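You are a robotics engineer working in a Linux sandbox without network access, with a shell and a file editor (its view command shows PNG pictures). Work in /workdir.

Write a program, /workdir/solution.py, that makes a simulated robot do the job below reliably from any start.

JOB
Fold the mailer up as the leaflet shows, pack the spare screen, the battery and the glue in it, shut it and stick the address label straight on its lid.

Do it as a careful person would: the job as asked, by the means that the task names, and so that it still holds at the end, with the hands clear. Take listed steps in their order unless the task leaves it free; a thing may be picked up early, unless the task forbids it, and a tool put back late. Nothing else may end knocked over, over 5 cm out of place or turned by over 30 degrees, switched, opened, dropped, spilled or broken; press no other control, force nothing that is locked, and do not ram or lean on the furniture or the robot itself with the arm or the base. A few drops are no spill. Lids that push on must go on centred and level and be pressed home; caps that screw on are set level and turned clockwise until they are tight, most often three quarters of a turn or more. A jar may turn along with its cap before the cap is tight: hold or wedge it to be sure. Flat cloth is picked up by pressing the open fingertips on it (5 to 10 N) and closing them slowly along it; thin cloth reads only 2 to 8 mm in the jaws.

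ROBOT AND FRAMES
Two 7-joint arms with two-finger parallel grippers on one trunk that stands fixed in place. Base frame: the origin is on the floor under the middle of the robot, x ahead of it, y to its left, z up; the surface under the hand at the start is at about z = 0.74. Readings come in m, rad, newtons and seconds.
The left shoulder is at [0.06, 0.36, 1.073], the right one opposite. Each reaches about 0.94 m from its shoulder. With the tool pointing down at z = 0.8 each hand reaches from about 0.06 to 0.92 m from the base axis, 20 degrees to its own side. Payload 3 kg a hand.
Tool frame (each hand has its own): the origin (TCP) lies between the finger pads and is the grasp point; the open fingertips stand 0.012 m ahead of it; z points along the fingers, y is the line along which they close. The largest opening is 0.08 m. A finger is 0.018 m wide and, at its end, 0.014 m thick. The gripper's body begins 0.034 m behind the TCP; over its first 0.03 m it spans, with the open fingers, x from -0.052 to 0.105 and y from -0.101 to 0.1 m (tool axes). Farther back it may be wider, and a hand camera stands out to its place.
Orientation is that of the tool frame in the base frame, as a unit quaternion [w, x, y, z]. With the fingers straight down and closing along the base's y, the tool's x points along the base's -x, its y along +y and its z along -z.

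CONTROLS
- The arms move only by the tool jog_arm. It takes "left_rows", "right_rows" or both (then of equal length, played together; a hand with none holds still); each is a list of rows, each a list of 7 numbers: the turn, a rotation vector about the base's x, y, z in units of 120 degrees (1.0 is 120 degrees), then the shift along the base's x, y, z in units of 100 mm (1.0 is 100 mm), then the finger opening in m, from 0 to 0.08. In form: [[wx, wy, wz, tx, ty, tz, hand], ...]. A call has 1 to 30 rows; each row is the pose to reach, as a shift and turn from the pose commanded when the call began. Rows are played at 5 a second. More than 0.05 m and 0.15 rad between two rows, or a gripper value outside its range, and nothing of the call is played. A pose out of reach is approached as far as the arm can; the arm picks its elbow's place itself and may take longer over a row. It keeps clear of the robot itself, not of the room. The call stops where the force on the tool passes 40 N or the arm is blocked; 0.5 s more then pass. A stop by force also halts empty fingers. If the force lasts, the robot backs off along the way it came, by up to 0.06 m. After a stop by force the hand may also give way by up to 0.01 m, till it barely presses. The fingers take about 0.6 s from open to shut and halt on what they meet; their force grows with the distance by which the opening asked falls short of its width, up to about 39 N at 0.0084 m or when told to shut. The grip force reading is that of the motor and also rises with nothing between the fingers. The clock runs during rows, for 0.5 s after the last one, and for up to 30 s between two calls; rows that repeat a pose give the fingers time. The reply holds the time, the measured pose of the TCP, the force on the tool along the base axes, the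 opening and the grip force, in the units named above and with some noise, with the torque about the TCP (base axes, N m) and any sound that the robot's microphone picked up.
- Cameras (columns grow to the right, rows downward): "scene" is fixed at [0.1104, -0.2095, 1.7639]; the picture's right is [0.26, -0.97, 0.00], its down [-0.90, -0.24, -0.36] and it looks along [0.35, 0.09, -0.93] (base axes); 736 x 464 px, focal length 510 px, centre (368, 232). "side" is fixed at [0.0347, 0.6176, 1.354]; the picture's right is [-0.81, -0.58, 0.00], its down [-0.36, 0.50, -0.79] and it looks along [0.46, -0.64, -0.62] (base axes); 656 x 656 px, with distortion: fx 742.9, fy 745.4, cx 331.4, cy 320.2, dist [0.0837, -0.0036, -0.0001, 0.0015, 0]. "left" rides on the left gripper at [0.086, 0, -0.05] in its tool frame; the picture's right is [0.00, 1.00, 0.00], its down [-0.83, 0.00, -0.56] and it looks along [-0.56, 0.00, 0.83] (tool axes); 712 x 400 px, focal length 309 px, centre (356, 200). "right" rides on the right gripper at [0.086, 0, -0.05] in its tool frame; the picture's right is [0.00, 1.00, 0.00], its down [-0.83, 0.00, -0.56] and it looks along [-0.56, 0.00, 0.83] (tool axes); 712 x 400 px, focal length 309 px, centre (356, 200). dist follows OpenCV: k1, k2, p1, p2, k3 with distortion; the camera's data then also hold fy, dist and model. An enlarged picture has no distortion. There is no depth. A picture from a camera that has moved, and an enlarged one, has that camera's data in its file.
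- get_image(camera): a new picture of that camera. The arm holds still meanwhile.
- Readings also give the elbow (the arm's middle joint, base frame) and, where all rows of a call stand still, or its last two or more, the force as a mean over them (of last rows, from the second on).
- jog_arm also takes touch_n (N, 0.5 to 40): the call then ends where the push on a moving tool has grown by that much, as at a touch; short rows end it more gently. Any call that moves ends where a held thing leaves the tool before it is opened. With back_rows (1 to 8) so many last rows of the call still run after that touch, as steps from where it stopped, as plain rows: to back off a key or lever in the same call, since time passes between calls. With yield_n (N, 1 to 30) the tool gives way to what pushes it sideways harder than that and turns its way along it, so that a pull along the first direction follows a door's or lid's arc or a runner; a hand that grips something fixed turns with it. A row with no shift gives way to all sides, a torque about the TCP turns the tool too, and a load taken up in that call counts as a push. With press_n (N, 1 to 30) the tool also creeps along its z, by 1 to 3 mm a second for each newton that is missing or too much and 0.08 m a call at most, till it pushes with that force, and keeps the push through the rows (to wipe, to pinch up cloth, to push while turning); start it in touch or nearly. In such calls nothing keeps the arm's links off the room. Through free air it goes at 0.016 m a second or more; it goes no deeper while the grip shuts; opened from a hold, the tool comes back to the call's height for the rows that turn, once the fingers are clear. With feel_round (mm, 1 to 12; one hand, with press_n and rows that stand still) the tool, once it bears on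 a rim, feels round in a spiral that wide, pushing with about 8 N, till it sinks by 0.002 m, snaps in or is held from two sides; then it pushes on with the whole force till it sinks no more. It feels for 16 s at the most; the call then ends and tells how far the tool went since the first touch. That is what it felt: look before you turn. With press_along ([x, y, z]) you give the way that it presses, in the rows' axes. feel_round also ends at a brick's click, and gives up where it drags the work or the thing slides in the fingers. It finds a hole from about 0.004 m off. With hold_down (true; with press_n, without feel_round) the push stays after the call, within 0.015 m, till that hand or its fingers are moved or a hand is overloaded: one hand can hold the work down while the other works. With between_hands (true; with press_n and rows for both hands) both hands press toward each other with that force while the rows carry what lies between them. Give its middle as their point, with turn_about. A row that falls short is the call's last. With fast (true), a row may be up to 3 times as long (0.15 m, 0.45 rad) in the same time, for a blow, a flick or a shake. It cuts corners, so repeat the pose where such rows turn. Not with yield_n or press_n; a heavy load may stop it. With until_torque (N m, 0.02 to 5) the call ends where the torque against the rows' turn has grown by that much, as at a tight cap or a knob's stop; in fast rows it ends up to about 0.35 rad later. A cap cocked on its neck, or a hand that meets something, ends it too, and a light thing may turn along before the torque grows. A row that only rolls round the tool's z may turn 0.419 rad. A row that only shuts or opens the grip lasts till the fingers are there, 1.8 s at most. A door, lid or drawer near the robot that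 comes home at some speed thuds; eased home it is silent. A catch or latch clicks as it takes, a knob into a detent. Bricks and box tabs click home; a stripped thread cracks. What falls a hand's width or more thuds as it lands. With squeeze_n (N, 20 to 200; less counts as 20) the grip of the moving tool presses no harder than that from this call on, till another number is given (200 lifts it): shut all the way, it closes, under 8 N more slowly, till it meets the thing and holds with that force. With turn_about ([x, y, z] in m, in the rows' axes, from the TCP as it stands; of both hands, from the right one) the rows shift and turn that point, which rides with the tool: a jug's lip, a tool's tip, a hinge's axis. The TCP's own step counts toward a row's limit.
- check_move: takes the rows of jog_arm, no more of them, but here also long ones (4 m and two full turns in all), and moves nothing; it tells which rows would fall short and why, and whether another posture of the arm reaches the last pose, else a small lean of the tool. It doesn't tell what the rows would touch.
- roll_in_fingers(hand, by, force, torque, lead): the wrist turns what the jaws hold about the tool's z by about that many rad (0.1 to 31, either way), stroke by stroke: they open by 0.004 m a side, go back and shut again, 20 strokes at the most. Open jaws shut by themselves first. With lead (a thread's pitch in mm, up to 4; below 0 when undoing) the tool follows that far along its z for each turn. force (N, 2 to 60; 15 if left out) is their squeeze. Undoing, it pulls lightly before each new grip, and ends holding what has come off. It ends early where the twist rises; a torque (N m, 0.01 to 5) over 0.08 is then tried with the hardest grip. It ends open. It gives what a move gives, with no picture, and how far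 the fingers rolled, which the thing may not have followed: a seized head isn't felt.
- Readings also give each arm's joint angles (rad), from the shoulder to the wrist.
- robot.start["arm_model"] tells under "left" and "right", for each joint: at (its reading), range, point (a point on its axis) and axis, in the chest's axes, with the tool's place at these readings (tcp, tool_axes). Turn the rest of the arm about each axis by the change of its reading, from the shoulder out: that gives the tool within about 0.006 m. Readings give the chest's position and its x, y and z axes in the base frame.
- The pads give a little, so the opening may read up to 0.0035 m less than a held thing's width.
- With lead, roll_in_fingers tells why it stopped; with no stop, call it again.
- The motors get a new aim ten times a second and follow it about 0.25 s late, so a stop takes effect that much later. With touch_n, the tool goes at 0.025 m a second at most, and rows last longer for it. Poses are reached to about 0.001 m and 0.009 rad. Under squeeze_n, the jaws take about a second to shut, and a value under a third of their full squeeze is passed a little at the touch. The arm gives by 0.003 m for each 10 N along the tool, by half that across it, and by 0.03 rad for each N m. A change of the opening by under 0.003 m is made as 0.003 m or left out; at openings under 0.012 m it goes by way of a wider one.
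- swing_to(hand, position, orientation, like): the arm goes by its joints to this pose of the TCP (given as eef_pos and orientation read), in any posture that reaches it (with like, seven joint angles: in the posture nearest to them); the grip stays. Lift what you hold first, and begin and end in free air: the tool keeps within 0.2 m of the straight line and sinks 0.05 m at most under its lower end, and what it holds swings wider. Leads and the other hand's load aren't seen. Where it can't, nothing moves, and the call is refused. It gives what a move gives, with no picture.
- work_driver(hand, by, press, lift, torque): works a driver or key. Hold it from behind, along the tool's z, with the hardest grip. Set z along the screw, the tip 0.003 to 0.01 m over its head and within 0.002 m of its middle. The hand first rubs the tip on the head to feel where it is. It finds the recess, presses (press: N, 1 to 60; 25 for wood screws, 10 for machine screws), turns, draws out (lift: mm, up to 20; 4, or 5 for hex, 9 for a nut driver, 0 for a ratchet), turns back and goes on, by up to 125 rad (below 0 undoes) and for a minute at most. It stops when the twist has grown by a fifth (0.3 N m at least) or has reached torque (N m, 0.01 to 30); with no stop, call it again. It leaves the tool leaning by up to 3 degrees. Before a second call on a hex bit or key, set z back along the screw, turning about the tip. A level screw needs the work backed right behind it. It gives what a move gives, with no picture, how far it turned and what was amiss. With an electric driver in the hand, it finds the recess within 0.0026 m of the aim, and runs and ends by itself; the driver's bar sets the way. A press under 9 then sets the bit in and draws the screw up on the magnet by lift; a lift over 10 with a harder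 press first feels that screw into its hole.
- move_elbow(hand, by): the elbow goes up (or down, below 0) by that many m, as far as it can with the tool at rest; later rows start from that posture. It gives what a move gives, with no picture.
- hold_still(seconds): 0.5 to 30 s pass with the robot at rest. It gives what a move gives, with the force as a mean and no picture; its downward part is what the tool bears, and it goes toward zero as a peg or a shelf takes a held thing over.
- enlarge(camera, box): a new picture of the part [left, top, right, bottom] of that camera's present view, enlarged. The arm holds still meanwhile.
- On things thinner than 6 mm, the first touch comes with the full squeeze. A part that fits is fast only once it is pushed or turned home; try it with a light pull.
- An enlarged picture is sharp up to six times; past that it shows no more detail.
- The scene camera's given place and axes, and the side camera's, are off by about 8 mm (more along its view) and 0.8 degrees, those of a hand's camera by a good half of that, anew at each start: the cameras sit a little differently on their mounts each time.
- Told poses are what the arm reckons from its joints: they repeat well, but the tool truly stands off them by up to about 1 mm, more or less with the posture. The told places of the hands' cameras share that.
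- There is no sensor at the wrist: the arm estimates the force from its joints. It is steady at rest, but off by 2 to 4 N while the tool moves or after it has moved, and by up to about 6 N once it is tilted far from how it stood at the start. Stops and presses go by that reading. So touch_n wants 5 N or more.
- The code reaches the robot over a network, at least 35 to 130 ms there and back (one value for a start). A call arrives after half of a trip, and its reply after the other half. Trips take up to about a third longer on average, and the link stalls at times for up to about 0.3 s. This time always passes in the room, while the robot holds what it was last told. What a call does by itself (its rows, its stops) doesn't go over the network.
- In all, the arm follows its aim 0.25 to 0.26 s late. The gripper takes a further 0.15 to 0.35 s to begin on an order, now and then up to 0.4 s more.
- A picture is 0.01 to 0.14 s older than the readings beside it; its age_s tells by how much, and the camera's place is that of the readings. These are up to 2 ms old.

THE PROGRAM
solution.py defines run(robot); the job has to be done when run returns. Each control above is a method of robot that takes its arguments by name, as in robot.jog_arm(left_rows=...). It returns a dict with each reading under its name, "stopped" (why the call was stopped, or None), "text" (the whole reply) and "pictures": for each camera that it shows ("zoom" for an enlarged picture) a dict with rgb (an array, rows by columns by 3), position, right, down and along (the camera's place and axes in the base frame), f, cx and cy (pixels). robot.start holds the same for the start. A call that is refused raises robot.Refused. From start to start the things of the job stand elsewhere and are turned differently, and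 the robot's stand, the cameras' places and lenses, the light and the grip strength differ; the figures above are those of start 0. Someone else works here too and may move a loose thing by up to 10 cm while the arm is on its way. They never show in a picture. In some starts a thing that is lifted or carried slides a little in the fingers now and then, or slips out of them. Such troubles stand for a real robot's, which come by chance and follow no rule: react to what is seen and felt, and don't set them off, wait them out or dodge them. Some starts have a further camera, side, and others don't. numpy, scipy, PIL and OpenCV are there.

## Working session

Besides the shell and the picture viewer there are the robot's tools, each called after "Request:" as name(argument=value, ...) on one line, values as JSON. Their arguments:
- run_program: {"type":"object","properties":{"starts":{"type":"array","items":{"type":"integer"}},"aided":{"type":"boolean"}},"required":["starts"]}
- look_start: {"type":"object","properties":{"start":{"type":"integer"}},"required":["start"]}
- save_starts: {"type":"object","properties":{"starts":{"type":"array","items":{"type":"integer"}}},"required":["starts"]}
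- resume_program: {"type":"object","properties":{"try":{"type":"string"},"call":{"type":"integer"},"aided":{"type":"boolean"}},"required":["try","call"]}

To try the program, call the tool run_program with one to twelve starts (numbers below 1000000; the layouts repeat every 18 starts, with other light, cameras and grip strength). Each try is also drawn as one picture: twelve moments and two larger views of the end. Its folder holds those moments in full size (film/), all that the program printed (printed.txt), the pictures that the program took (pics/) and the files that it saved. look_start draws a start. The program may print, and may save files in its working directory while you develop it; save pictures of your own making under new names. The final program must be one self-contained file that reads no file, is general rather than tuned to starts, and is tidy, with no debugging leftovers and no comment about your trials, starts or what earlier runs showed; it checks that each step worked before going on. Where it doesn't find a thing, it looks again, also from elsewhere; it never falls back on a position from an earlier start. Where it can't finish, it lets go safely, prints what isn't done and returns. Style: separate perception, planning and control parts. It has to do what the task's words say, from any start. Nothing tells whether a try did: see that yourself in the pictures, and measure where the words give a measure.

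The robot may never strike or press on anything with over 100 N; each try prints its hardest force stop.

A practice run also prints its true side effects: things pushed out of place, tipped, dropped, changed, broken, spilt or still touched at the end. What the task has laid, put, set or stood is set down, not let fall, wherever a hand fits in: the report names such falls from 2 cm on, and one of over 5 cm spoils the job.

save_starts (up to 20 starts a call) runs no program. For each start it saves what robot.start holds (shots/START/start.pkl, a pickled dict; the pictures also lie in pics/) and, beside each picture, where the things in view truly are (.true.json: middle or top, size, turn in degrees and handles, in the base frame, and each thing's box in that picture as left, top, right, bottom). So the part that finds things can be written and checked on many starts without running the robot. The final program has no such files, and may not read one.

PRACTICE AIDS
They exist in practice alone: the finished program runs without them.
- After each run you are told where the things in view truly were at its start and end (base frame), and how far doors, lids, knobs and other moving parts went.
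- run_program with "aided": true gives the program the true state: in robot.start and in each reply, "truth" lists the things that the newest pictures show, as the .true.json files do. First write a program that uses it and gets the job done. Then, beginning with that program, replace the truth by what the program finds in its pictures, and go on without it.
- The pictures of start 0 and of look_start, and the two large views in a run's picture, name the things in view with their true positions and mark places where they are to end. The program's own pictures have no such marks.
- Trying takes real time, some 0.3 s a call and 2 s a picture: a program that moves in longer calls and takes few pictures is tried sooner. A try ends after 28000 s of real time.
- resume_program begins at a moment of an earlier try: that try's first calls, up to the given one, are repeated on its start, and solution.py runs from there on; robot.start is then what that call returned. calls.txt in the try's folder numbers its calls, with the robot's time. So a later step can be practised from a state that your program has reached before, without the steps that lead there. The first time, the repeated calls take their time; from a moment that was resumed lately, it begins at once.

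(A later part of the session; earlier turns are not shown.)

```bash
cd /workdir; wc -l src/*.py; cat src/f_job.py
```

```text
  115 src/a_geometry.py
  115 src/b_model.py
  351 src/c_perception.py
  163 src/d1_layout.py
  244 src/d2_poses.py
  124 src/e_rig.py
  651 src/f_job.py
 1763 total


# ======================================================================================================
# Control: the job
# ======================================================================================================

CREASE_TIME = 15
HOVER = 150
TRIES = 4

# place is where the mailer has to be for the step; done judges by the last look; needs are steps that every try rests on.
Step = namedtuple('Step', 'name place done action needs', defaults=[()])


class Job:
    def __init__(self, robot):
        self.rig = Rig(robot)
        self.cameras = {hand: Camera() for hand in HANDS}
        self.mailer = self.label = self.table = self.crosswise = self.square = None
        self.items, self.views, self.unsure = {}, [], []

    # ---- Looking

    def view(self, hand):
        return View(self.rig.picture(hand), self.cameras[hand], self.rig.measured(hand))

    def travel(self, **poses):
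        """Brings the hands straight up, then to the poses."""
        rig = self.rig
        rig.move(**{hand: [rig.aim[hand].moved(EZ * max(0, min(pose.tip[2], 260) - rig.aim[hand].tip[2])), pose]
                    for hand, pose in poses.items()})

    def go_home(self, *hands):
        """The arms' postures drift as they work, so every step begins from the same one."""
        rig = self.rig
        with contextlib.suppress(Trouble):
            self.travel(**{hand: rig.aim[hand].moved(EZ * max(0, 280 - rig.aim[hand].tip[2])).opened(80) for hand in hands})
        for hand in hands:
            try:
                rig.swing(hand, home_pose(hand), HOME_POSTURE)
            except Trouble:
                with contextlib.suppress(Trouble):
                    rig.go(hand, home_pose(hand))
                rig.swing(hand, home_pose(hand), HOME_POSTURE)

    def look_from(self, poses):
        self.travel(**poses)
        return [self.view(hand) for hand in poses]

    def look(self):
        """Finds the mailer again, with the angles of the creases that have been worked since the last look."""
        self.go_home(*HANDS)
        for shift in ((0, 0, 0), (-50, 0, 60), (50, 0, 60)):
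            self.views = []
            for ahead in (-110, 110):
                poses = {hand: look_pose(hand, self.mailer, ahead * SIGN[hand]).moved(vec(*shift)) for hand in HANDS}
                self.views += self.look_from(poses)
            mailer = (track(self.mailer, self.views, self.unsure)
                      or track(self.mailer, self.views, surprises(self.mailer) + self.unsure))
            if mailer is not None:
                self.mailer, self.unsure = mailer, []
                self.travel(**{hand: home_pose(hand) for hand in HANDS})
                return
        raise Trouble('the mailer is not to be seen')

    def expect(self, name, angle, low, high):
        """Notes how a crease should stand after the step at hand, and the span in which it is to be looked for."""
        self.expect_one_of([{name: angle}] + [{name: other} for other in range(low, high + 1, 5)])

    def expect_one_of(self, options):
        self.mailer = self.mailer.but(options[0])
        self.unsure.append(options)

    def survey(self):
        """Finds everything, and learns from the blank how the cameras sit on the hands."""
        views = []
        for shift in (0, 80, -60):
            views += self.look_from({hand: survey_pose(hand, shift) for hand in HANDS})
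            blank = find_blank(views)
            if blank is None:
                continue
            views += self.look_from({hand: look_pose(hand, blank) for hand in HANDS})
            self.mailer, share = refine(blank, views, dict(x=20, y=20, yaw=5), cameras=list(self.cameras.values()))
            self.items = {name: find_item(name, views) for name in ITEM_SIZES}
            self.label = find_label(views)
            if share > 0.6 and None not in (self.label, *self.items.values()):
                self.table = Table(views, [self.mailer, *self.items.values()], Thing(FEEDER, self.label))
                self.crosswise, self.square = work_places(self.table)
                return
        raise Trouble('not all of the things are to be seen')

    # ---- Making room

    def make_room(self):
        """Sets aside the items that lie where the blank or the hands will go."""
        busy = [self.crosswise, self.square]
        for start, place in ((self.mailer, self.crosswise), (self.mailer.but(self.crosswise), self.square)):
            shape = start if place is self.crosswise else Thing(area((-230, 230, -70, 110)), start)
            busy += map(shape.at, plan_route(shape, place, self.table))
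        chart = self.table.distance_from(busy)
        for _ in range(8):
            in_the_way = [name for name, item in self.items.items() if self.table.read(chart, item.outline()) < 12]
            if not in_the_way:
                return
            self.attempt(self.set_aside, max(in_the_way, key=lambda name: self.items[name]['y']), busy)
        raise Trouble('the items could not be moved out of the way')

    def set_aside(self, name, busy):
        others = [item for other, item in self.items.items() if other != name]
        place = plan_parking(self.items[name], STOWAGE[name].offset, others, busy, self.table)
        with self.holding(name, 0) as grasp:
            self.set_down(name, place, plan_grasp(place, 0, self.table, [grasp.pitch]))
        self.locate(name)

    # ---- Handling the items

    def locate(self, name):
        """Finds an item again, near where it was or else anywhere. Returns how far it has moved."""
        item = self.items[name]
        seen = find_item(name, [self.view('left')], item.frame.origin)
        for shift in (0, 80, -60):
            if seen is None:
                seen = find_item(name, self.look_from({hand: survey_pose(hand, shift) for hand in HANDS}))
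        if seen is None:
            raise Trouble(f'the {name} is not to be seen')
        self.items[name] = seen.but({'yaw': item['yaw'] + wrap(seen['yaw'] - item['yaw'], 180)})
        return offset_from(self.items[name], item)

    def holds(self, name):
        return -6 < self.rig.measured('left').opening - ITEM_SIZES[name][1] < 3

    def take(self, name, offset):
        """Comes down on an item in stages, looking at each, for someone may move it meanwhile."""
        rig, opening = self.rig, min(80, ITEM_SIZES[name][1] + 24)
        for _ in range(6):
            grasp = plan_grasp(self.items[name], offset, self.table)
            self.go_home('left')
            self.travel(left=grasp.pose(self.items[name], HOVER, 80))
            if self.locate(name) > 30:
                continue
            rig.go('left', grasp.pose(self.items[name], 70, 80))
            if self.locate(name) > 15:
                continue
            rig.go('left', grasp.pose(self.items[name], 22, opening))
            if rig.feel('left', grasp.pose(self.items[name], 0, opening)) < 3:
                rig.set_jaws('left', 0, squeeze_n=20)
                if self.holds(name):
                    return grasp
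                rig.set_jaws('left', opening)
        raise Trouble(f'the {name} could not be picked up')

    @contextlib.contextmanager
    def holding(self, name, offset):
        """Picks an item up. If something goes wrong while it is still in the hand, it is put back."""
        grasp = self.take(name, offset)
        place = self.items[name]
        try:
            self.carry(name, grasp.pose(place, 28, 0))
            yield grasp
        except Trouble:
            if self.holds(name) and self.rig.aim['left'].opening < ITEM_SIZES[name][1]:
                height = max(115, self.rig.aim['left'].tip[2])
                self.carry(name, *[pose.moved(EZ * (height - pose.tip[2])).opened(0)
                                   for pose in (self.rig.aim['left'], grasp.pose(place, 0, 0))])
                self.set_down(name, place, grasp)
            raise

    def carry(self, name, *poses):
        try:
            self.rig.go('left', *poses, carrying=True)
            if not self.holds(name):
                raise Trouble(f'the {name} has slipped')
        finally:
            self.items[name] = self.items[name].but(dict(zip('xy', self.rig.aim['left'].tip)))

    def set_down(self, name, place, grasp):
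        self.carry(name, grasp.pose(place, 28, 0))
        self.rig.feel('left', grasp.pose(place, 0.5, 0), carrying=True)
        self.items[name] = place
        self.let_go(ITEM_SIZES[name][1] + 12)
        self.rig.go('left', grasp.pose(place, HOVER, 80))

    def let_go(self, opening):
        self.rig.set_jaws('left', opening)
        self.rig.wait(0.5)
        self.rig.go('left', self.rig.aim['left'].moved(30 * EZ))

    # ---- Moving the mailer

    def bring_to(self, place):
        """Leaves the mailer where it is if that is near enough; else brings it well within that."""
        for tolerance in [25] + [12] * 6 + [25] * 5:
            if offset_from(self.mailer, place) < tolerance:
                return
            self.attempt(self.carry_by_tuck if self.mailer['back'] > 50 else self.carry_by_corners, place)
            self.look()
        raise Trouble('the mailer could not be brought to its place')

    def carry_by_corners(self, place):
        grip, route = (plan_corner_grip(plan_route(self.mailer, place, self.table), self.table)
                       or plan_shove(self.mailer, place, self.table))

        def move(frame, *levels, **options):
            self.rig.move(**{hand: [corner_pose(frame, *grip[hand], z, gap) for z, gap in levels] for hand in grip}, **options)

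        move(route[0], (120, 8), (12, 8))
        move(route[0], (4, 7), (1.8, 5), (1.8, 0.7), step=3)
        for frame in route[1:]:
            move(frame, (1.8, 0.7), step=16, touch_n=14)
            self.mailer = self.mailer.at(frame)
        move(route[-1], (2, 4), (20, 6), (100, 6))

    def carry_by_tuck(self, place):
        route = plan_route(self.mailer, place, self.table)
        rig, plans = self.rig, [Side(self.mailer.at(frame), 'right') for frame in route]
        rig.go('right', plans[0].tuck_grip(60, 80), plans[0].tuck_grip(60))
        rig.go('right', plans[0].tuck_grip(0), squeeze_n=200)
        rig.go('right', *[plan.tuck_grip(0) for plan in plans], step=16)
        self.mailer = self.mailer.at(route[-1])
        rig.go('right', plans[-1].tuck_grip(60))
        rig.go('right', plans[-1].tuck_grip(60, 80))

    # ---- Front and back walls

    def crease_front(self):
        """Lifts the front wall off the table by friction, pushing on its edge against the other hand."""
        rig, plan = self.rig, EndWalls(self.mailer)
        rig.move(left=[plan.back_stop(270, 130), plan.back_stop(270, 5)],
                 right=[plan.front(-125, 130, 20), plan.front(-121, 8)])
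        rig.move(left=[plan.back_stop(270, 0.3), plan.back_stop(265, 0.3)], right=[plan.front(-117.5, 0.7)], step=1.5)
        rig.go('right', plan.front(-102.5, 0.7), step=3)
        self.expect('front', 15, 0, 60)
        rig.go('right', *[plan.front_lift(angle, 10.5 - angle / 25) for angle in range(2, 49, 2)])
        rig.go('right', *[plan.front_lift(*at) for at in ((45, 2), (33, -3), (20, -6))], plan.front(-125, 20, 10), step=20)
        rig.move(left=[plan.back_stop(275, 40)], right=[plan.front(-128, 60, 10)])

    def crease_tuck(self):
        rig, plan = self.rig, EndWalls(self.mailer)
        rig.move(left=[plan.back(285, 130, 15), plan.back(275, 8)],
                 right=[plan.front_stop(-125, 130), plan.front_stop(-116, 6)])
        rig.go('right', plan.front_stop(-111, 4))
        rig.go('left', plan.back(270, 0.5), plan.back(264, 0), plan.back(253, -3), step=3)
        self.expect('tuck', 15, 0, 60)
        self.expect('front', self.mailer['front'], 0, 60)
        rig.go('left', *[plan.tuck_lift(angle, 14.5 - angle / 9) for angle in range(2, 45, 2)])
        rig.go('left', *[plan.tuck_lift(*at) for at in ((42, 2), (33, -3), (20, -6))], plan.back(280, 20, 10), step=20)
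        rig.move(left=[plan.back(280, 60, 10)], right=[plan.front_stop(-125, 40)])

    def press_wall_down(self, hand, wall, pose_at):
        """Card springs back by two fifths, so a wall that is to stand upright is pressed nearly flat."""
        self.expect(wall, 90, 0, 90)
        self.expect_one_of([{f'{side} {wall} ear': -angle for side in HANDS} for angle in (20, 40, 0)])
        for angle, seconds in ((148, 3), (155, CREASE_TIME)):
            self.rig.go(hand, pose_at(angle), step=2)
            self.rig.wait(seconds)

    def fold_back(self):
        """Swings the back wall over with the lid as the lever, then slides down the lid to press on the wall."""
        rig, plan = self.rig, EndWalls(self.mailer)
        start = self.mailer['back'] - 2
        outside = plan.frame.shift(plan.back_fold(start), 0, 15, 0)
        rig.move(left=[outside.moved(100 * EZ), outside.moved(12 * EZ)], right=[plan.hold(150), plan.hold(8)])
        rig.move(left=[outside], right=[plan.hold(-5)], step=3)
        self.expect('lid', 3, -10, 20)
        rig.go('left', *map(plan.back_fold, np.linspace(start, 118, 22)))
        rig.go('left', *[plan.back_press(128, radius) for radius in (150, 100, 55)], step=15)
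        self.press_wall_down('left', 'back', plan.back_press)
        rig.go('left', *[plan.back_press(*at) for at in ((145,), (120,), (118, 100), (116, 150))],
               *map(plan.back_fold, (110, 95, 80)), step=20)
        rig.move(left=[plan.frame.shift(plan.back_fold(80), 0, 60, 40)], right=[plan.hold(60)])

    def fold_front(self):
        rig, plan = self.rig, EndWalls(self.mailer)
        start = min(self.mailer['front'], 85) - 3
        outside = plan.frame.shift(plan.front_fold(start), 0, -12, 0)
        rig.move(left=[plan.hold(260), plan.hold(8)], right=[outside.moved(100 * EZ), outside.moved(12 * EZ)])
        rig.move(left=[plan.hold(-5)], right=[outside], step=3)
        rig.go('right', *map(plan.front_fold, np.linspace(start, 135, 22)))
        self.press_wall_down('right', 'front', plan.front_fold)
        rig.go('right', *map(plan.front_fold, range(155, 70, -10)))
        rig.move(left=[plan.hold(60)], right=[rig.aim['right'].moved(60 * EZ)])

    # ---- Ears

    def hold_down(self, hand):
        plan = Side(self.mailer, hand)
        self.rig.go(hand, plan.hold_flat(110), plan.hold_flat(8))
        self.rig.go(hand, plan.hold_flat(-4), step=3)

    def fold_front_ear(self, hand):
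        rig, plan = self.rig, Side(self.mailer, hand)
        self.hold_down(OTHER[hand])
        start = min(self.mailer[hand + ' front ear'], 20) - 20
        rig.go(hand, plan.shift(plan.front_ear(start), 0, -20, 90), plan.front_ear(start))
        self.expect(hand + ' front ear', 87, -40, 95)
        self.expect('front', 80, 70, 90)
        rig.go(hand, *map(plan.front_ear, np.linspace(start, 152, 20)), step=12)
< truncated lines 307-372 >
....lining_lift(35, -1), plan.lining_lift(20, -5),
                                plan.at_end(245, 30, 10, 22)], step=20)

    def linings_clear(self):
        """Whether a finger can get under the end of either lining."""
        return all(self.mailer.spot(hand + ' lining', 222 * SIGN[hand], 0, 0)[2] > 20 or self.locked(hand) for hand in HANDS)

    def raise_sides(self, hands):
        """Gets under the linings, curls them over and stands the walls up."""
        plans = {hand: Side(self.mailer, hand) for hand in hands}
        approach, lift = {}, {}
        for hand, plan in plans.items():
            flat = self.mailer[hand + ' wall'] < 25
            way = plan.SCOOP_FROM_TABLE if flat else ((190, 75, 42, 0),)
            above = [(245, 130, 19, 0), (245, 50, 19, 0)] if flat else [(205, 130, 25, 0)]
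            approach[hand] = [plan.scoop(*at) for at in (*above, way[0])]
            lift[hand] = [plan.scoop(*at) for at in way + plan.SCOOP_OVER] + [plan.claw(*at) for at in plan.WALL_UP]
        self.rig.move(**approach)
        for hand in hands:
            self.expect_one_of([side_angles(hand, *angles) for angles in SIDE_STATES])
        self.rig.move(**lift, step=12)

    def press_rim(self, hand):
        """Follows the rim down with about 30 N, while the jaws guide the lining loosely."""
        rig, plan = self.rig, Side(self.mailer, hand)
        rig.push(hand, plan.pinch(25, 9))
        for _ in range(3):
            rig.push(hand, plan.pinch(max(12, rig.measured(hand).tip[2] - 10), 9), step=2.5)

    def press_lining_home(self, hand):
        """Rolls the lining down, pinches the doubled wall and presses on its rim with the palm, till the tab clicks in."""
        rig, plan = self.rig, Side(self.mailer, hand)
        way, clicks = [plan.claw(*at) for at in (plan.WALL_UP[-1], *plan.LINING_DOWN)] + [plan.pinch(40, 24)], rig.clicks
        rig.go(hand, *way, step=8)
        rig.push(hand, plan.pinch(31, 6), plan.pinch(28, 6), step=8)
        rig.push(hand, plan.pinch(28, 9))
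        for _ in range(8):
            self.press_rim(hand)
            if rig.clicks > clicks:
                break
            rig.push(hand, plan.pinch(25, 9))
            rig.push(hand, plan.pinch(25, 4))
        self.press_rim(hand)
        rig.push(hand, plan.pinch(rig.aim[hand].tip[2], 24))
        rig.push(hand, plan.pinch(25, 24))
        rig.go(hand, *way[::-1], step=8)

    def locked(self, hand):
        return min(self.mailer[f'{hand} {panel}'] for panel in ('wall', 'rim', 'lining')) > 78

    def lock_sides(self):
        """One hand after the other rolls its lining down, while the other hand backs the mailer up."""
        rig = self.rig
        plans = {hand: Side(self.mailer, hand) for hand in HANDS}
        loose = [hand for hand in ('right', 'left') if not self.locked(hand)]
        for hand in set(HANDS) - set(loose):
            rig.go(hand, *[plans[hand].claw(*at) for at in (*Side.BACKING_OFF[::-1], Side.BACKING)])
        self.raise_sides(loose)
        self.expect('front', 90, 75, 90)
        self.expect_back_wall()
        try:
            for hand in loose:
                rig.go(OTHER[hand], plans[OTHER[hand]].claw(*Side.BACKING), step=12)
                self.press_lining_home(hand)
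        finally:
            self.both(lambda plan: [plan.claw(*at) for at in (plan.BACKING, *plan.BACKING_OFF)], step=16)

    # ---- Lid

    def hold_wall(self, hand):
        """Straddles a side wall and rests the palm on its rim."""
        plan = Side(self.mailer, hand)
        self.rig.go(hand, plan.shift(plan.pinch(200, 24), 60, -20, 0), plan.pinch(110, 24), plan.pinch(30, 24))
        self.rig.go(hand, plan.pinch(18, 18), plan.pinch(18, 9), step=4)

    def release_wall(self, hand):
        plan = Side(self.mailer, hand)
        self.rig.go(hand, plan.pinch(18, 24), plan.pinch(30, 24), plan.pinch(120, 24))

    def fold_tuck(self):
        """Bends the lid back out of the way, and the tuck flap forward against it."""
        rig, plan = self.rig, Side(self.mailer, 'left')
        lid, tuck = self.mailer['lid'], self.mailer['tuck']

        def grip(angle, opening, lift=0):
            return plan.tuck_grip(opening, lift, 38, back=90, lid=angle, tuck=max(tuck, -angle))

        self.hold_wall('right')
        rig.go('left', grip(lid, 60, 70), grip(lid, 60))
        rig.go('left', grip(lid, 0), squeeze_n=200)
        self.expect_one_of([{'lid': -angle, 'tuck': max(angle - 3, tuck)} for angle in (64, *range(0, 81, 5))])
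        rig.go('left', *[grip(angle, 0) for angle in np.linspace(lid, -105, 25)])
        rig.wait(CREASE_TIME)
        rig.go('left', *[grip(angle, 0) for angle in range(-100, -64, 5)])
        rig.go('left', grip(-65, 60))
        rig.go('left', grip(-65, 60, 70))
        self.release_wall('right')

    def fold_wing(self, hand):
        rig, plan = self.rig, Side(self.mailer, hand)
        self.hold_wall(OTHER[hand])
        under = plan.wing_push(-15)
        rig.go(hand, plan.shift(under, 50, -10, 100), plan.shift(under, 40, 0, 0), under)
        self.expect(hand + ' wing', 92, 0, 110)
        self.expect('lid', self.mailer['lid'], -70, 0)
        rig.go(hand, *map(plan.wing_push, range(0, 161, 8)))
        rig.wait(CREASE_TIME)
        rig.go(hand, *map(plan.wing_push, range(150, 59, -10)), plan.shift(plan.wing_push(60), 60, 0, 60))
        self.release_wall(OTHER[hand])

    def swing_lid_over(self, start, tuck):
        """Keeps the tuck flap turned in on the way, till it is down behind the front wall."""
        rig, frame = self.rig, self.mailer.frame
        behind = lid_swing(frame, start, tuck, 20)
        rig.go('left', frame.shift(behind, -150, 0, 80), frame.shift(behind, 0, 0, 50), behind)
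        lids, tucks = (-63, -45, -20, 0, 25, 45, 53, 60), (61, 80, 90, 95, 105, 115, 118, 115)
        rig.go('left', *[lid_swing(frame, lid, np.interp(lid, lids, tucks)) for lid in np.linspace(start, 60, 36)[1:]], step=12)
        rig.go('left', *[over_box(frame, -5, y, z, 50) for y, z in ((-15, 85), (-18, 76), (-20, 70), (-20, 67))], step=6)
        rig.wait(CREASE_TIME)
        rig.go('left', over_box(frame, -5, -22, 80, 50), over_box(frame, -5, -22, 125, 50), step=10)

    def shut_lid(self):
        rig, frame, right = self.rig, self.mailer.frame, Side(self.mailer, 'right')
        rig.go('right', right.rim_hold(-70), right.rim_hold(-10))
        rig.go('right', right.rim_hold(6), step=3)
        before = self.mailer
        self.expect_one_of([{'lid': lid, 'tuck': 178 - lid if lid > 62 else 70} for lid in (*range(90, 62, -4), *range(-60, 61, 10))])
        if before['lid'] < 62:
            self.swing_lid_over(min(before['lid'], 50), before['tuck'])
        rig.go('left', over_box(frame, -5, -26, 125, 0))
        rig.go('left', over_box(frame, -5, -26, 95, 0), over_box(frame, -5, -26, 70, 0), step=5)
        rig.go('left', over_box(frame, -5, -26, 62.5, 0), step=2)
        rig.wait(CREASE_TIME)
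        rig.move(left=[over_box(frame, -5, -26, 120, 0)], right=[right.rim_hold(-70)])

    # ---- Packing

    def pack(self, name):
        frame, offset = self.mailer.frame, STOWAGE[name].offset
        with self.holding(name, offset):
            self.carry(name, over_box(frame, -260, 0, 50, 0), over_box(frame, -230, 0, 115, 0),
                       over_box(frame, -offset, 0, 115, 0), stow_pose(frame, name, 0, 45))
            if self.rig.feel('left', stow_pose(frame, name, 0), carrying=True) > 16:
                raise Trouble(f'the {name} does not go into the mailer')
            self.let_go(ITEM_SIZES[name][1] + 3)
        self.rig.go('left', over_box(frame, -offset, 0, 135, 80), over_box(frame, -220, 0, 135, 80))

    def packed(self, name):
        inside = Thing(block(*ITEM_SIZES[name]), dict(z=STOWAGE[name].floor)).at(self.mailer.frame)
        return filling(inside, self.views, ITEM_COLOURS[name]) > 0.2

    # ---- Label

    def locate_label(self):
        for shift in (0, 80, -60):
            views = self.look_from({hand: survey_pose(hand, shift) for hand in HANDS})
            label = find_label(views)
            if label is not None:
                over = WORLD.pose(label.frame.origin + 90 * OUTWARD['right'] + 230 * EZ, EZ, OUTWARD['right'], 80)
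                self.label = find_label(views + self.look_from({'right': over})) or label
                return
        raise Trouble('the label is not to be seen on its feeder')

    def peel_label(self):
        """Bends the free end up, pinches it and peels the label off its feeder. Returns the hand's swivel."""
        self.locate_label()
        self.go_home(*HANDS)
        rig, feeder = self.rig, self.label.frame
        swivel = plan_swivel(feeder)
        pinch = [label_grip(feeder, swivel, *at) for at in LABEL_PINCH]
        before = pinch[0].moved(-35 * pinch[0].axes[:, 2])
        rig.go('right', kept_from_shoulder('right', before.moved(80 * EZ), 335), before, pinch[0])
        for pose in pinch[1:]:
            rig.go('right', pose, pose, squeeze_n=200)
        rig.go('right', *[label_grip(feeder, swivel, *at) for at in LABEL_PEEL], step=5)
        return swivel

    def lay_label(self, swivel):
        """Lays the label's far end on the lid, and again if it lies askew. Returns the frame that was right for that."""
        rig, frame = self.rig, self.mailer.frame
        rig.go('left', Side(self.mailer, 'left').label_watch())
        for last in (False, False, True):
            way = [label_grip(frame, swivel, *at) for at in LABEL_LAYING]
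            rig.go('right', kept_from_shoulder('right', way[0], 320))
            rig.go('right', *way[1:], step=4)
            end = find_laid_label(LABEL_END, self.mailer.frame, LID_TOP + 1, [self.view('left')])
            if end is None:
                raise Trouble('the label is not in the hand')
            if last or offset_from(end, self.mailer) < 4:
                return frame
            rig.go('right', *way[-2:0:-1], step=6)
            frame = corrected(frame, self.mailer.frame, end.frame)

    def stick_label(self):
        """The left hand presses the label's far end on while the right one lets go, and then presses all of it on."""
        rig, left = self.rig, Side(self.mailer, 'left')
        swivel = self.peel_label()
        frame = self.lay_label(swivel)
        rig.go('left', left.shift(left.label_pin(130), 60, 50, 0), left.shift(left.label_pin(90), 0, 15, 0), left.label_pin(76))
        rig.go('left', left.label_pin(62), step=3)
        rig.go('right', *[label_grip(frame, swivel, -22.5, 93, 8)] * 3)
        rig.go('right', label_grip(frame, swivel, -50, 93, 8), step=3)
        rig.go('right', frame.shift(label_grip(frame, swivel, -50, 110, 8), 130, 0, 0))
        rig.go('left', left.label_pin(76), left.shift(left.label_pin(110), 0, 10, 0))
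        self.go_home('right')
        for y in (28, 0, -28):
            rig.go('left', left.label_press(0, y, 100))
            rig.go('left', *[left.label_press(x, y, z) for x in (15, -15) for z in (78, 68, 65, 62.5, 62.5, 62.5, 68, 78)])

    def labelled(self):
        return find_laid_label(LABEL, self.mailer.frame, LID_TOP, self.views) is not None

    # ---- The whole

    def withdraw(self):
        """Lets go, and draws the hands back along their fingers and up."""
        for hand in HANDS:
            with contextlib.suppress(Trouble):
                here = self.rig.aim[hand]
                here = here.opened(min(80, here.opening + 16))
                back = here.moved(-45 * here.axes[:, 2])
                self.rig.go(hand, here, here, back, back.moved(max(0, 160 - back.tip[2]) * EZ), step=15)

    def attempt(self, action, *details):
        try:
            action(*details)
        except Trouble as trouble:
            print('Drawing back, as', trouble)
            self.withdraw()

    def folded(self, least, *names):
        return lambda: all(self.mailer[name] > least for name in names)

    def steps(self):
        """The job, in the order of the leaflet."""
        crosswise, square = self.crosswise, self.square
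        steps = [Step('crease the front wall', crosswise, self.folded(9, 'front'), self.crease_front),
                 Step('crease the tuck flap', crosswise, self.folded(9, 'tuck'), self.crease_tuck),
                 Step('stand the back wall up', crosswise, self.folded(75, 'back'), self.fold_back),
                 Step('stand the front wall up', crosswise, self.folded(75, 'front'), self.fold_front)]
        for hand, (wall, fold) in itertools.product(HANDS, (('back', self.fold_back_ear), ('front', self.fold_front_ear))):
            ear = f'{hand} {wall} ear'
            steps.append(Step(f'turn the {ear} in', square, self.folded(60, ear), partial(fold, hand)))
        readying = [Step('set the front wall upright', square, self.folded(86, 'front'), self.straighten_front),
                    Step('set the back wall upright', square, self.back_upright, self.straighten_back),
                    Step('crease the inner walls', square, self.linings_clear, self.crease_linings)]
        tuck = Step('fold the tuck flap', square, lambda: self.mailer['tuck'] > 45 and self.mailer['lid'] < -52, self.fold_tuck)
        steps += [Step('lock the side walls', square, lambda: all(map(self.locked, HANDS)), self.lock_sides, readying), tuck]
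        steps += [Step(f'fold the {hand} wing', square, self.folded(75, hand + ' wing'), partial(self.fold_wing, hand), [tuck])
                  for hand in HANDS]
        steps += [Step(f'pack the {name}', square, partial(self.packed, name), partial(self.pack, name), [tuck])
                  for name in STOWAGE]
        return steps + [Step('shut the lid', square, self.folded(84, 'lid'), self.shut_lid),
                        Step('stick the label on', None, self.labelled, self.stick_label)]

    def achieve(self, step):
        """Repeats a step till a look shows that it has worked."""
        for _ in range(TRIES):
            if step.done():
                return
            for need in step.needs:
                self.achieve(need)
            if step.place is not None:
                self.bring_to(step.place)
            self.attempt(step.action)
            self.look()
        if not step.done():
            raise Trouble(f'{TRIES} tries to {step.name} have failed')

    def run(self):
        """Returns the names of the steps that are not done."""
        pending = None
        try:
            self.survey()
            pending = self.steps()
            self.make_room()
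            self.look()
            while pending:
                self.achieve(pending[0])
                pending.pop(0)
        except Trouble as trouble:
            print('Giving up, as', trouble)
            self.withdraw()
        return ['the whole job'] if pending is None else [step.name for step in pending]


def run(robot):
    undone = Job(robot).run()
    print('Not done: ' + ', '.join(undone) if undone else 'The mailer is folded, packed, shut and labelled.')
```

```bash
cd /workdir; sed -n 305,374p src/f_job.py; cat src/e_rig.py
```

```text
        start = min(self.mailer[hand + ' back ear'], 10) - 10
        behind = plan.back_ear(start)
        rig.go(hand, plan.shift(behind, 70, 0, 130), plan.shift(behind, 55, 0, 45), plan.shift(behind, 30, 3, 3), behind)
        self.expect(hand + ' back ear', 86, -40, 95)
        self.expect(hand + ' front ear', -29, -40, 95)
        self.expect('back', 80, 70, 90)
        rig.go(hand, *map(plan.back_ear, np.linspace(start, 64, 12)), step=12)
        rig.wait(12)
        sweep = [plan.back_ear_sweep(*point) for point in plan.BACK_EAR_SWEEP]
        rig.go(hand, *map(plan.back_ear, (50, 35, 20)), plan.shift(plan.back_ear(20), 40, 0, 20), step=20)
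        rig.go(hand, plan.back_ear_sweep(175, 45, 45), sweep[0])
        rig.go(hand, *sweep[1:], step=12)
        rig.wait(CREASE_TIME)
        rig.go(hand, *sweep[-2:1:-1], plan.back_ear_sweep(150, 20, 60), plan.back_ear_sweep(190, 10, 120), step=20)

    def straighten_front(self):
        """A crease has some play, and folding the ears leaves the wall at the low end of it."""
        rig, plan = self.rig, EndWalls(self.mailer)
        outside = plan.front_fold(self.mailer['front'] - 15)
        self.hold_down('left')
        rig.go('right', outside.moved(100 * EZ), outside)
        self.expect('front', 89, 70, 95)
        rig.go('right', plan.front_fold(85), plan.front_fold(95), plan.front_fold(95), plan.front_fold(85), outside, step=4)

    def straighten_back(self):
        """Nudges the tuck flap with the pad of one finger or the other."""
        rig, plan, start = self.rig, Side(self.mailer, 'left'), self.mailer['back']
        self.hold_down('right')
        rig.go('left', plan.tuck_grip(40, 70, 38), plan.tuck_grip(40, 0, 38))
        self.expect_back_wall()
        there = plan.tuck_grip(40, 0, 38, back=89)
        rig.go('left', plan.shift(there, 0, -18.5 * np.sign(89 - start), 0), step=3)
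        rig.wait(1)
        rig.go('left', there, plan.tuck_grip(40, 70, 38, back=89), step=12)

    def expect_back_wall(self):
        self.expect_one_of([{'back': back, 'lid': lid} for back in (89, *range(55, 96, 5)) for lid in (3, -4, 10)])

    def back_upright(self):
        """Leaning out, it would bring its ears in the way of the rims; leaning in, the wings in the way of the linings."""
        return self.mailer['back'] > 86 and self.mailer.frame.local(self.mailer.spot('lid', 0, 138, CARD))[1] > 44.5

    # ---- Side walls

    def both(self, poses, **options):
        """Moves both hands alike, each on its own side."""
        self.rig.move(**{hand: poses(Side(self.mailer, hand)) for hand in HANDS}, **options)

    def crease_linings(self):
        """Lifts both linings off the table by friction, between the two hands."""
        self.both(lambda plan: [plan.at_end(240, 120), plan.at_end(238, 8)])
        self.both(lambda plan: [plan.at_end(232, 1.5), plan.at_end(226, 0.6), plan.lining_lift(0, 4)], step=2)
        for hand in HANDS:
            self.expect(hand + ' lining', 27, 0, 50)
            self.expect(hand + ' wall', 0, 0, 15)
        for stage in range(0, 60, 10):
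            self.both(lambda plan: [plan.lining_lift(angle, 4 + angle / 30) for angle in range(stage + 2, stage + 11, 2)])
        self.rig.wait(5)
        self.both(lambda plan: [plan.lining_lift(45, 2), plan.lining_lift(35, -1), plan.lining_lift(20, -5),
                                plan.at_end(245, 30, 10, 22)], step=20)

    def linings_clear(self):
        """Whether a finger can get under the end of either lining."""
        return all(self.mailer.spot(hand + ' lining', 222 * SIGN[hand], 0, 0)[2] > 20 or self.locked(hand) for hand in HANDS)

    def raise_sides(self, hands):
        """Gets under the linings, curls them over and stands the walls up."""
        plans = {hand: Side(self.mailer, hand) for hand in hands}
        approach, lift = {}, {}
        for hand, plan in plans.items():


# ======================================================================================================
# Control: the arms
# ======================================================================================================

class Rig:
    """Moves the hands through poses and takes pictures."""
    TIP_AHEAD = 12.0
    MAX_ROWS = 30
    GIVE = vec(0.15, 0.15, 0.3)     # mm for each newton, along the tool's axes

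    def __init__(self, robot):
        self.robot = robot
        self.reply = robot.hold_still(seconds=0.5)
        self.aim = {hand: self.measured(hand) for hand in HANDS}
        self.clicks = 0

    def measured(self, hand):
        w, x, y, z = self.reply[hand + '_orientation']
        axes = Rotation.from_quat([x, y, z, w]).as_matrix()
        tcp = (np.array(self.reply[hand + '_eef_pos']) - TABLE_TOP) * 1000
        return Pose(tcp + self.TIP_AHEAD * axes[:, 2], axes, np.clip(self.reply[hand + '_opening'] * 1000, 0, 80))

    def force(self, hand):
        return np.array(self.reply[hand + '_contact_force'])

    def joints(self, hand):
        return list(self.reply[hand + '_joint angles'])

    def tcp(self, pose):
        return pose.tip - self.TIP_AHEAD * pose.axes[:, 2]

    def rows(self, hand, path):
        start = self.aim[hand]
        return [[*map(float, turn_between(start.axes, pose.axes) / 120),
                 *map(float, (self.tcp(pose) - self.tcp(start)) / 100), float(pose.opening) / 1000] for pose in path]

    def sampled(self, hand, poses, step):
        """The way through the poses, cut into pieces that are short enough for one row each."""
        path, last = [], self.aim[hand]
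        for pose in poses:
            spin = turn_between(last.axes, pose.axes)
            count = max(1, int(np.ceil(max(norm(pose.tip - last.tip) / step, norm(spin) / 7) - 1e-9)))
            span = min(335, norm(wrist(hand, last)), norm(wrist(hand, pose)))
            path += [kept_from_shoulder(hand, Pose(last.tip + (pose.tip - last.tip) * part, turn(spin, part) @ last.axes, pose.opening), span)
                     for part in np.linspace(0, 1, count + 1)[1:]]
            last = pose
        return path

    def move(self, step=32, carrying=False, **named):
        """Takes a list of poses for either hand or both, and options of jog_arm."""
        paths = {hand: self.sampled(hand, named.pop(hand), step) for hand in HANDS if hand in named}
        count = max(map(len, paths.values()))
        paths = {hand: path + path[-1:] * (count - len(path)) for hand, path in paths.items()}
        interruptions = 0
        while any(paths.values()):
            rows = {hand + '_rows': self.rows(hand, path[:self.MAX_ROWS]) for hand, path in paths.items()}
            self.reply = self.call(self.robot.jog_arm, **rows, **named)
            self.clicks += 'click' in self.reply['text']
            short = max(norm(self.measured(hand).tip - path[:self.MAX_ROWS][-1].tip) for hand, path in paths.items())
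            stopped = self.reply['stopped'] or ('out of reach' in self.reply['text'] and short > 8 and 'out of reach')
            if stopped:
                paths = self.after_stop(paths)
                interruptions += 1
                jolted = [hand for hand in HANDS if hand not in paths and f'({hand} hand)' in stopped]
                if interruptions > 4 or not (jolted or ('left the tool' in stopped and not carrying)):
                    raise Trouble('a move was cut short: ' + re.split('[;]| [(]the ', stopped)[0])
                for hand in jolted:
                    self.press_again(hand)
                continue
            for hand, path in paths.items():
                self.aim[hand] = path[:self.MAX_ROWS][-1]
                paths[hand] = path[self.MAX_ROWS:]

    def call(self, control, **arguments):
        try:
            return control(**arguments)
        except self.robot.Refused as refusal:
            raise Trouble(f'a call was refused: {refusal}') from refusal

    def after_stop(self, paths):
        """Reckons the aims from where the hands stand and how they are loaded. Returns what is left of the paths."""
        for hand in paths:
            here = self.measured(hand)
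            self.aim[hand] = here.moved(-here.axes @ (self.GIVE * (self.force(hand) @ here.axes)))
        done = min(range(min(self.MAX_ROWS, *map(len, paths.values()))),
                   key=lambda i: sum(norm(path[i].tip - self.aim[hand].tip) for hand, path in paths.items()))
        return {hand: path[done:] for hand, path in paths.items()}

    def press_again(self, hand):
        """A hand that holds the work down gives way at a jolt. This brings it back."""
        aim = self.aim[hand]
        self.after_stop({hand: [aim]})
        self.go(hand, aim, step=1.5)

    def go(self, hand, *poses, **options):
        return self.move(**{hand: list(poses)}, **options)

    def push(self, hand, *poses, **options):
        """Moves as far as the hand gets. Returns how far short of the last pose it has stopped."""
        with contextlib.suppress(Trouble):
            self.go(hand, *poses, **options)
        return norm(self.aim[hand].tip - poses[-1].tip)

    def feel(self, hand, *poses, **options):
        """Moves gently, till the hand touches something."""
        return self.push(hand, *poses, touch_n=8, step=5, **options)

    def swing(self, hand, pose, like):
        """Goes to a pose by the joints, in the posture nearest to `like`."""
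        x, y, z, w = map(float, Rotation.from_matrix(pose.axes).as_quat())
        self.reply = self.call(self.robot.swing_to, hand=hand, position=list(map(float, self.tcp(pose) / 1000 + TABLE_TOP)),
                               orientation=[w, x, y, z], like=list(like))
        self.aim[hand] = self.measured(hand) if self.reply['stopped'] else pose.opened(self.aim[hand].opening)

    def set_jaws(self, hand, opening, **options):
        self.go(hand, self.aim[hand].opened(opening), **options)

    def wait(self, seconds):
        self.reply = self.robot.hold_still(seconds=seconds)

    def picture(self, camera):
        return self.robot.get_image(camera=camera)['pictures'][camera]
```

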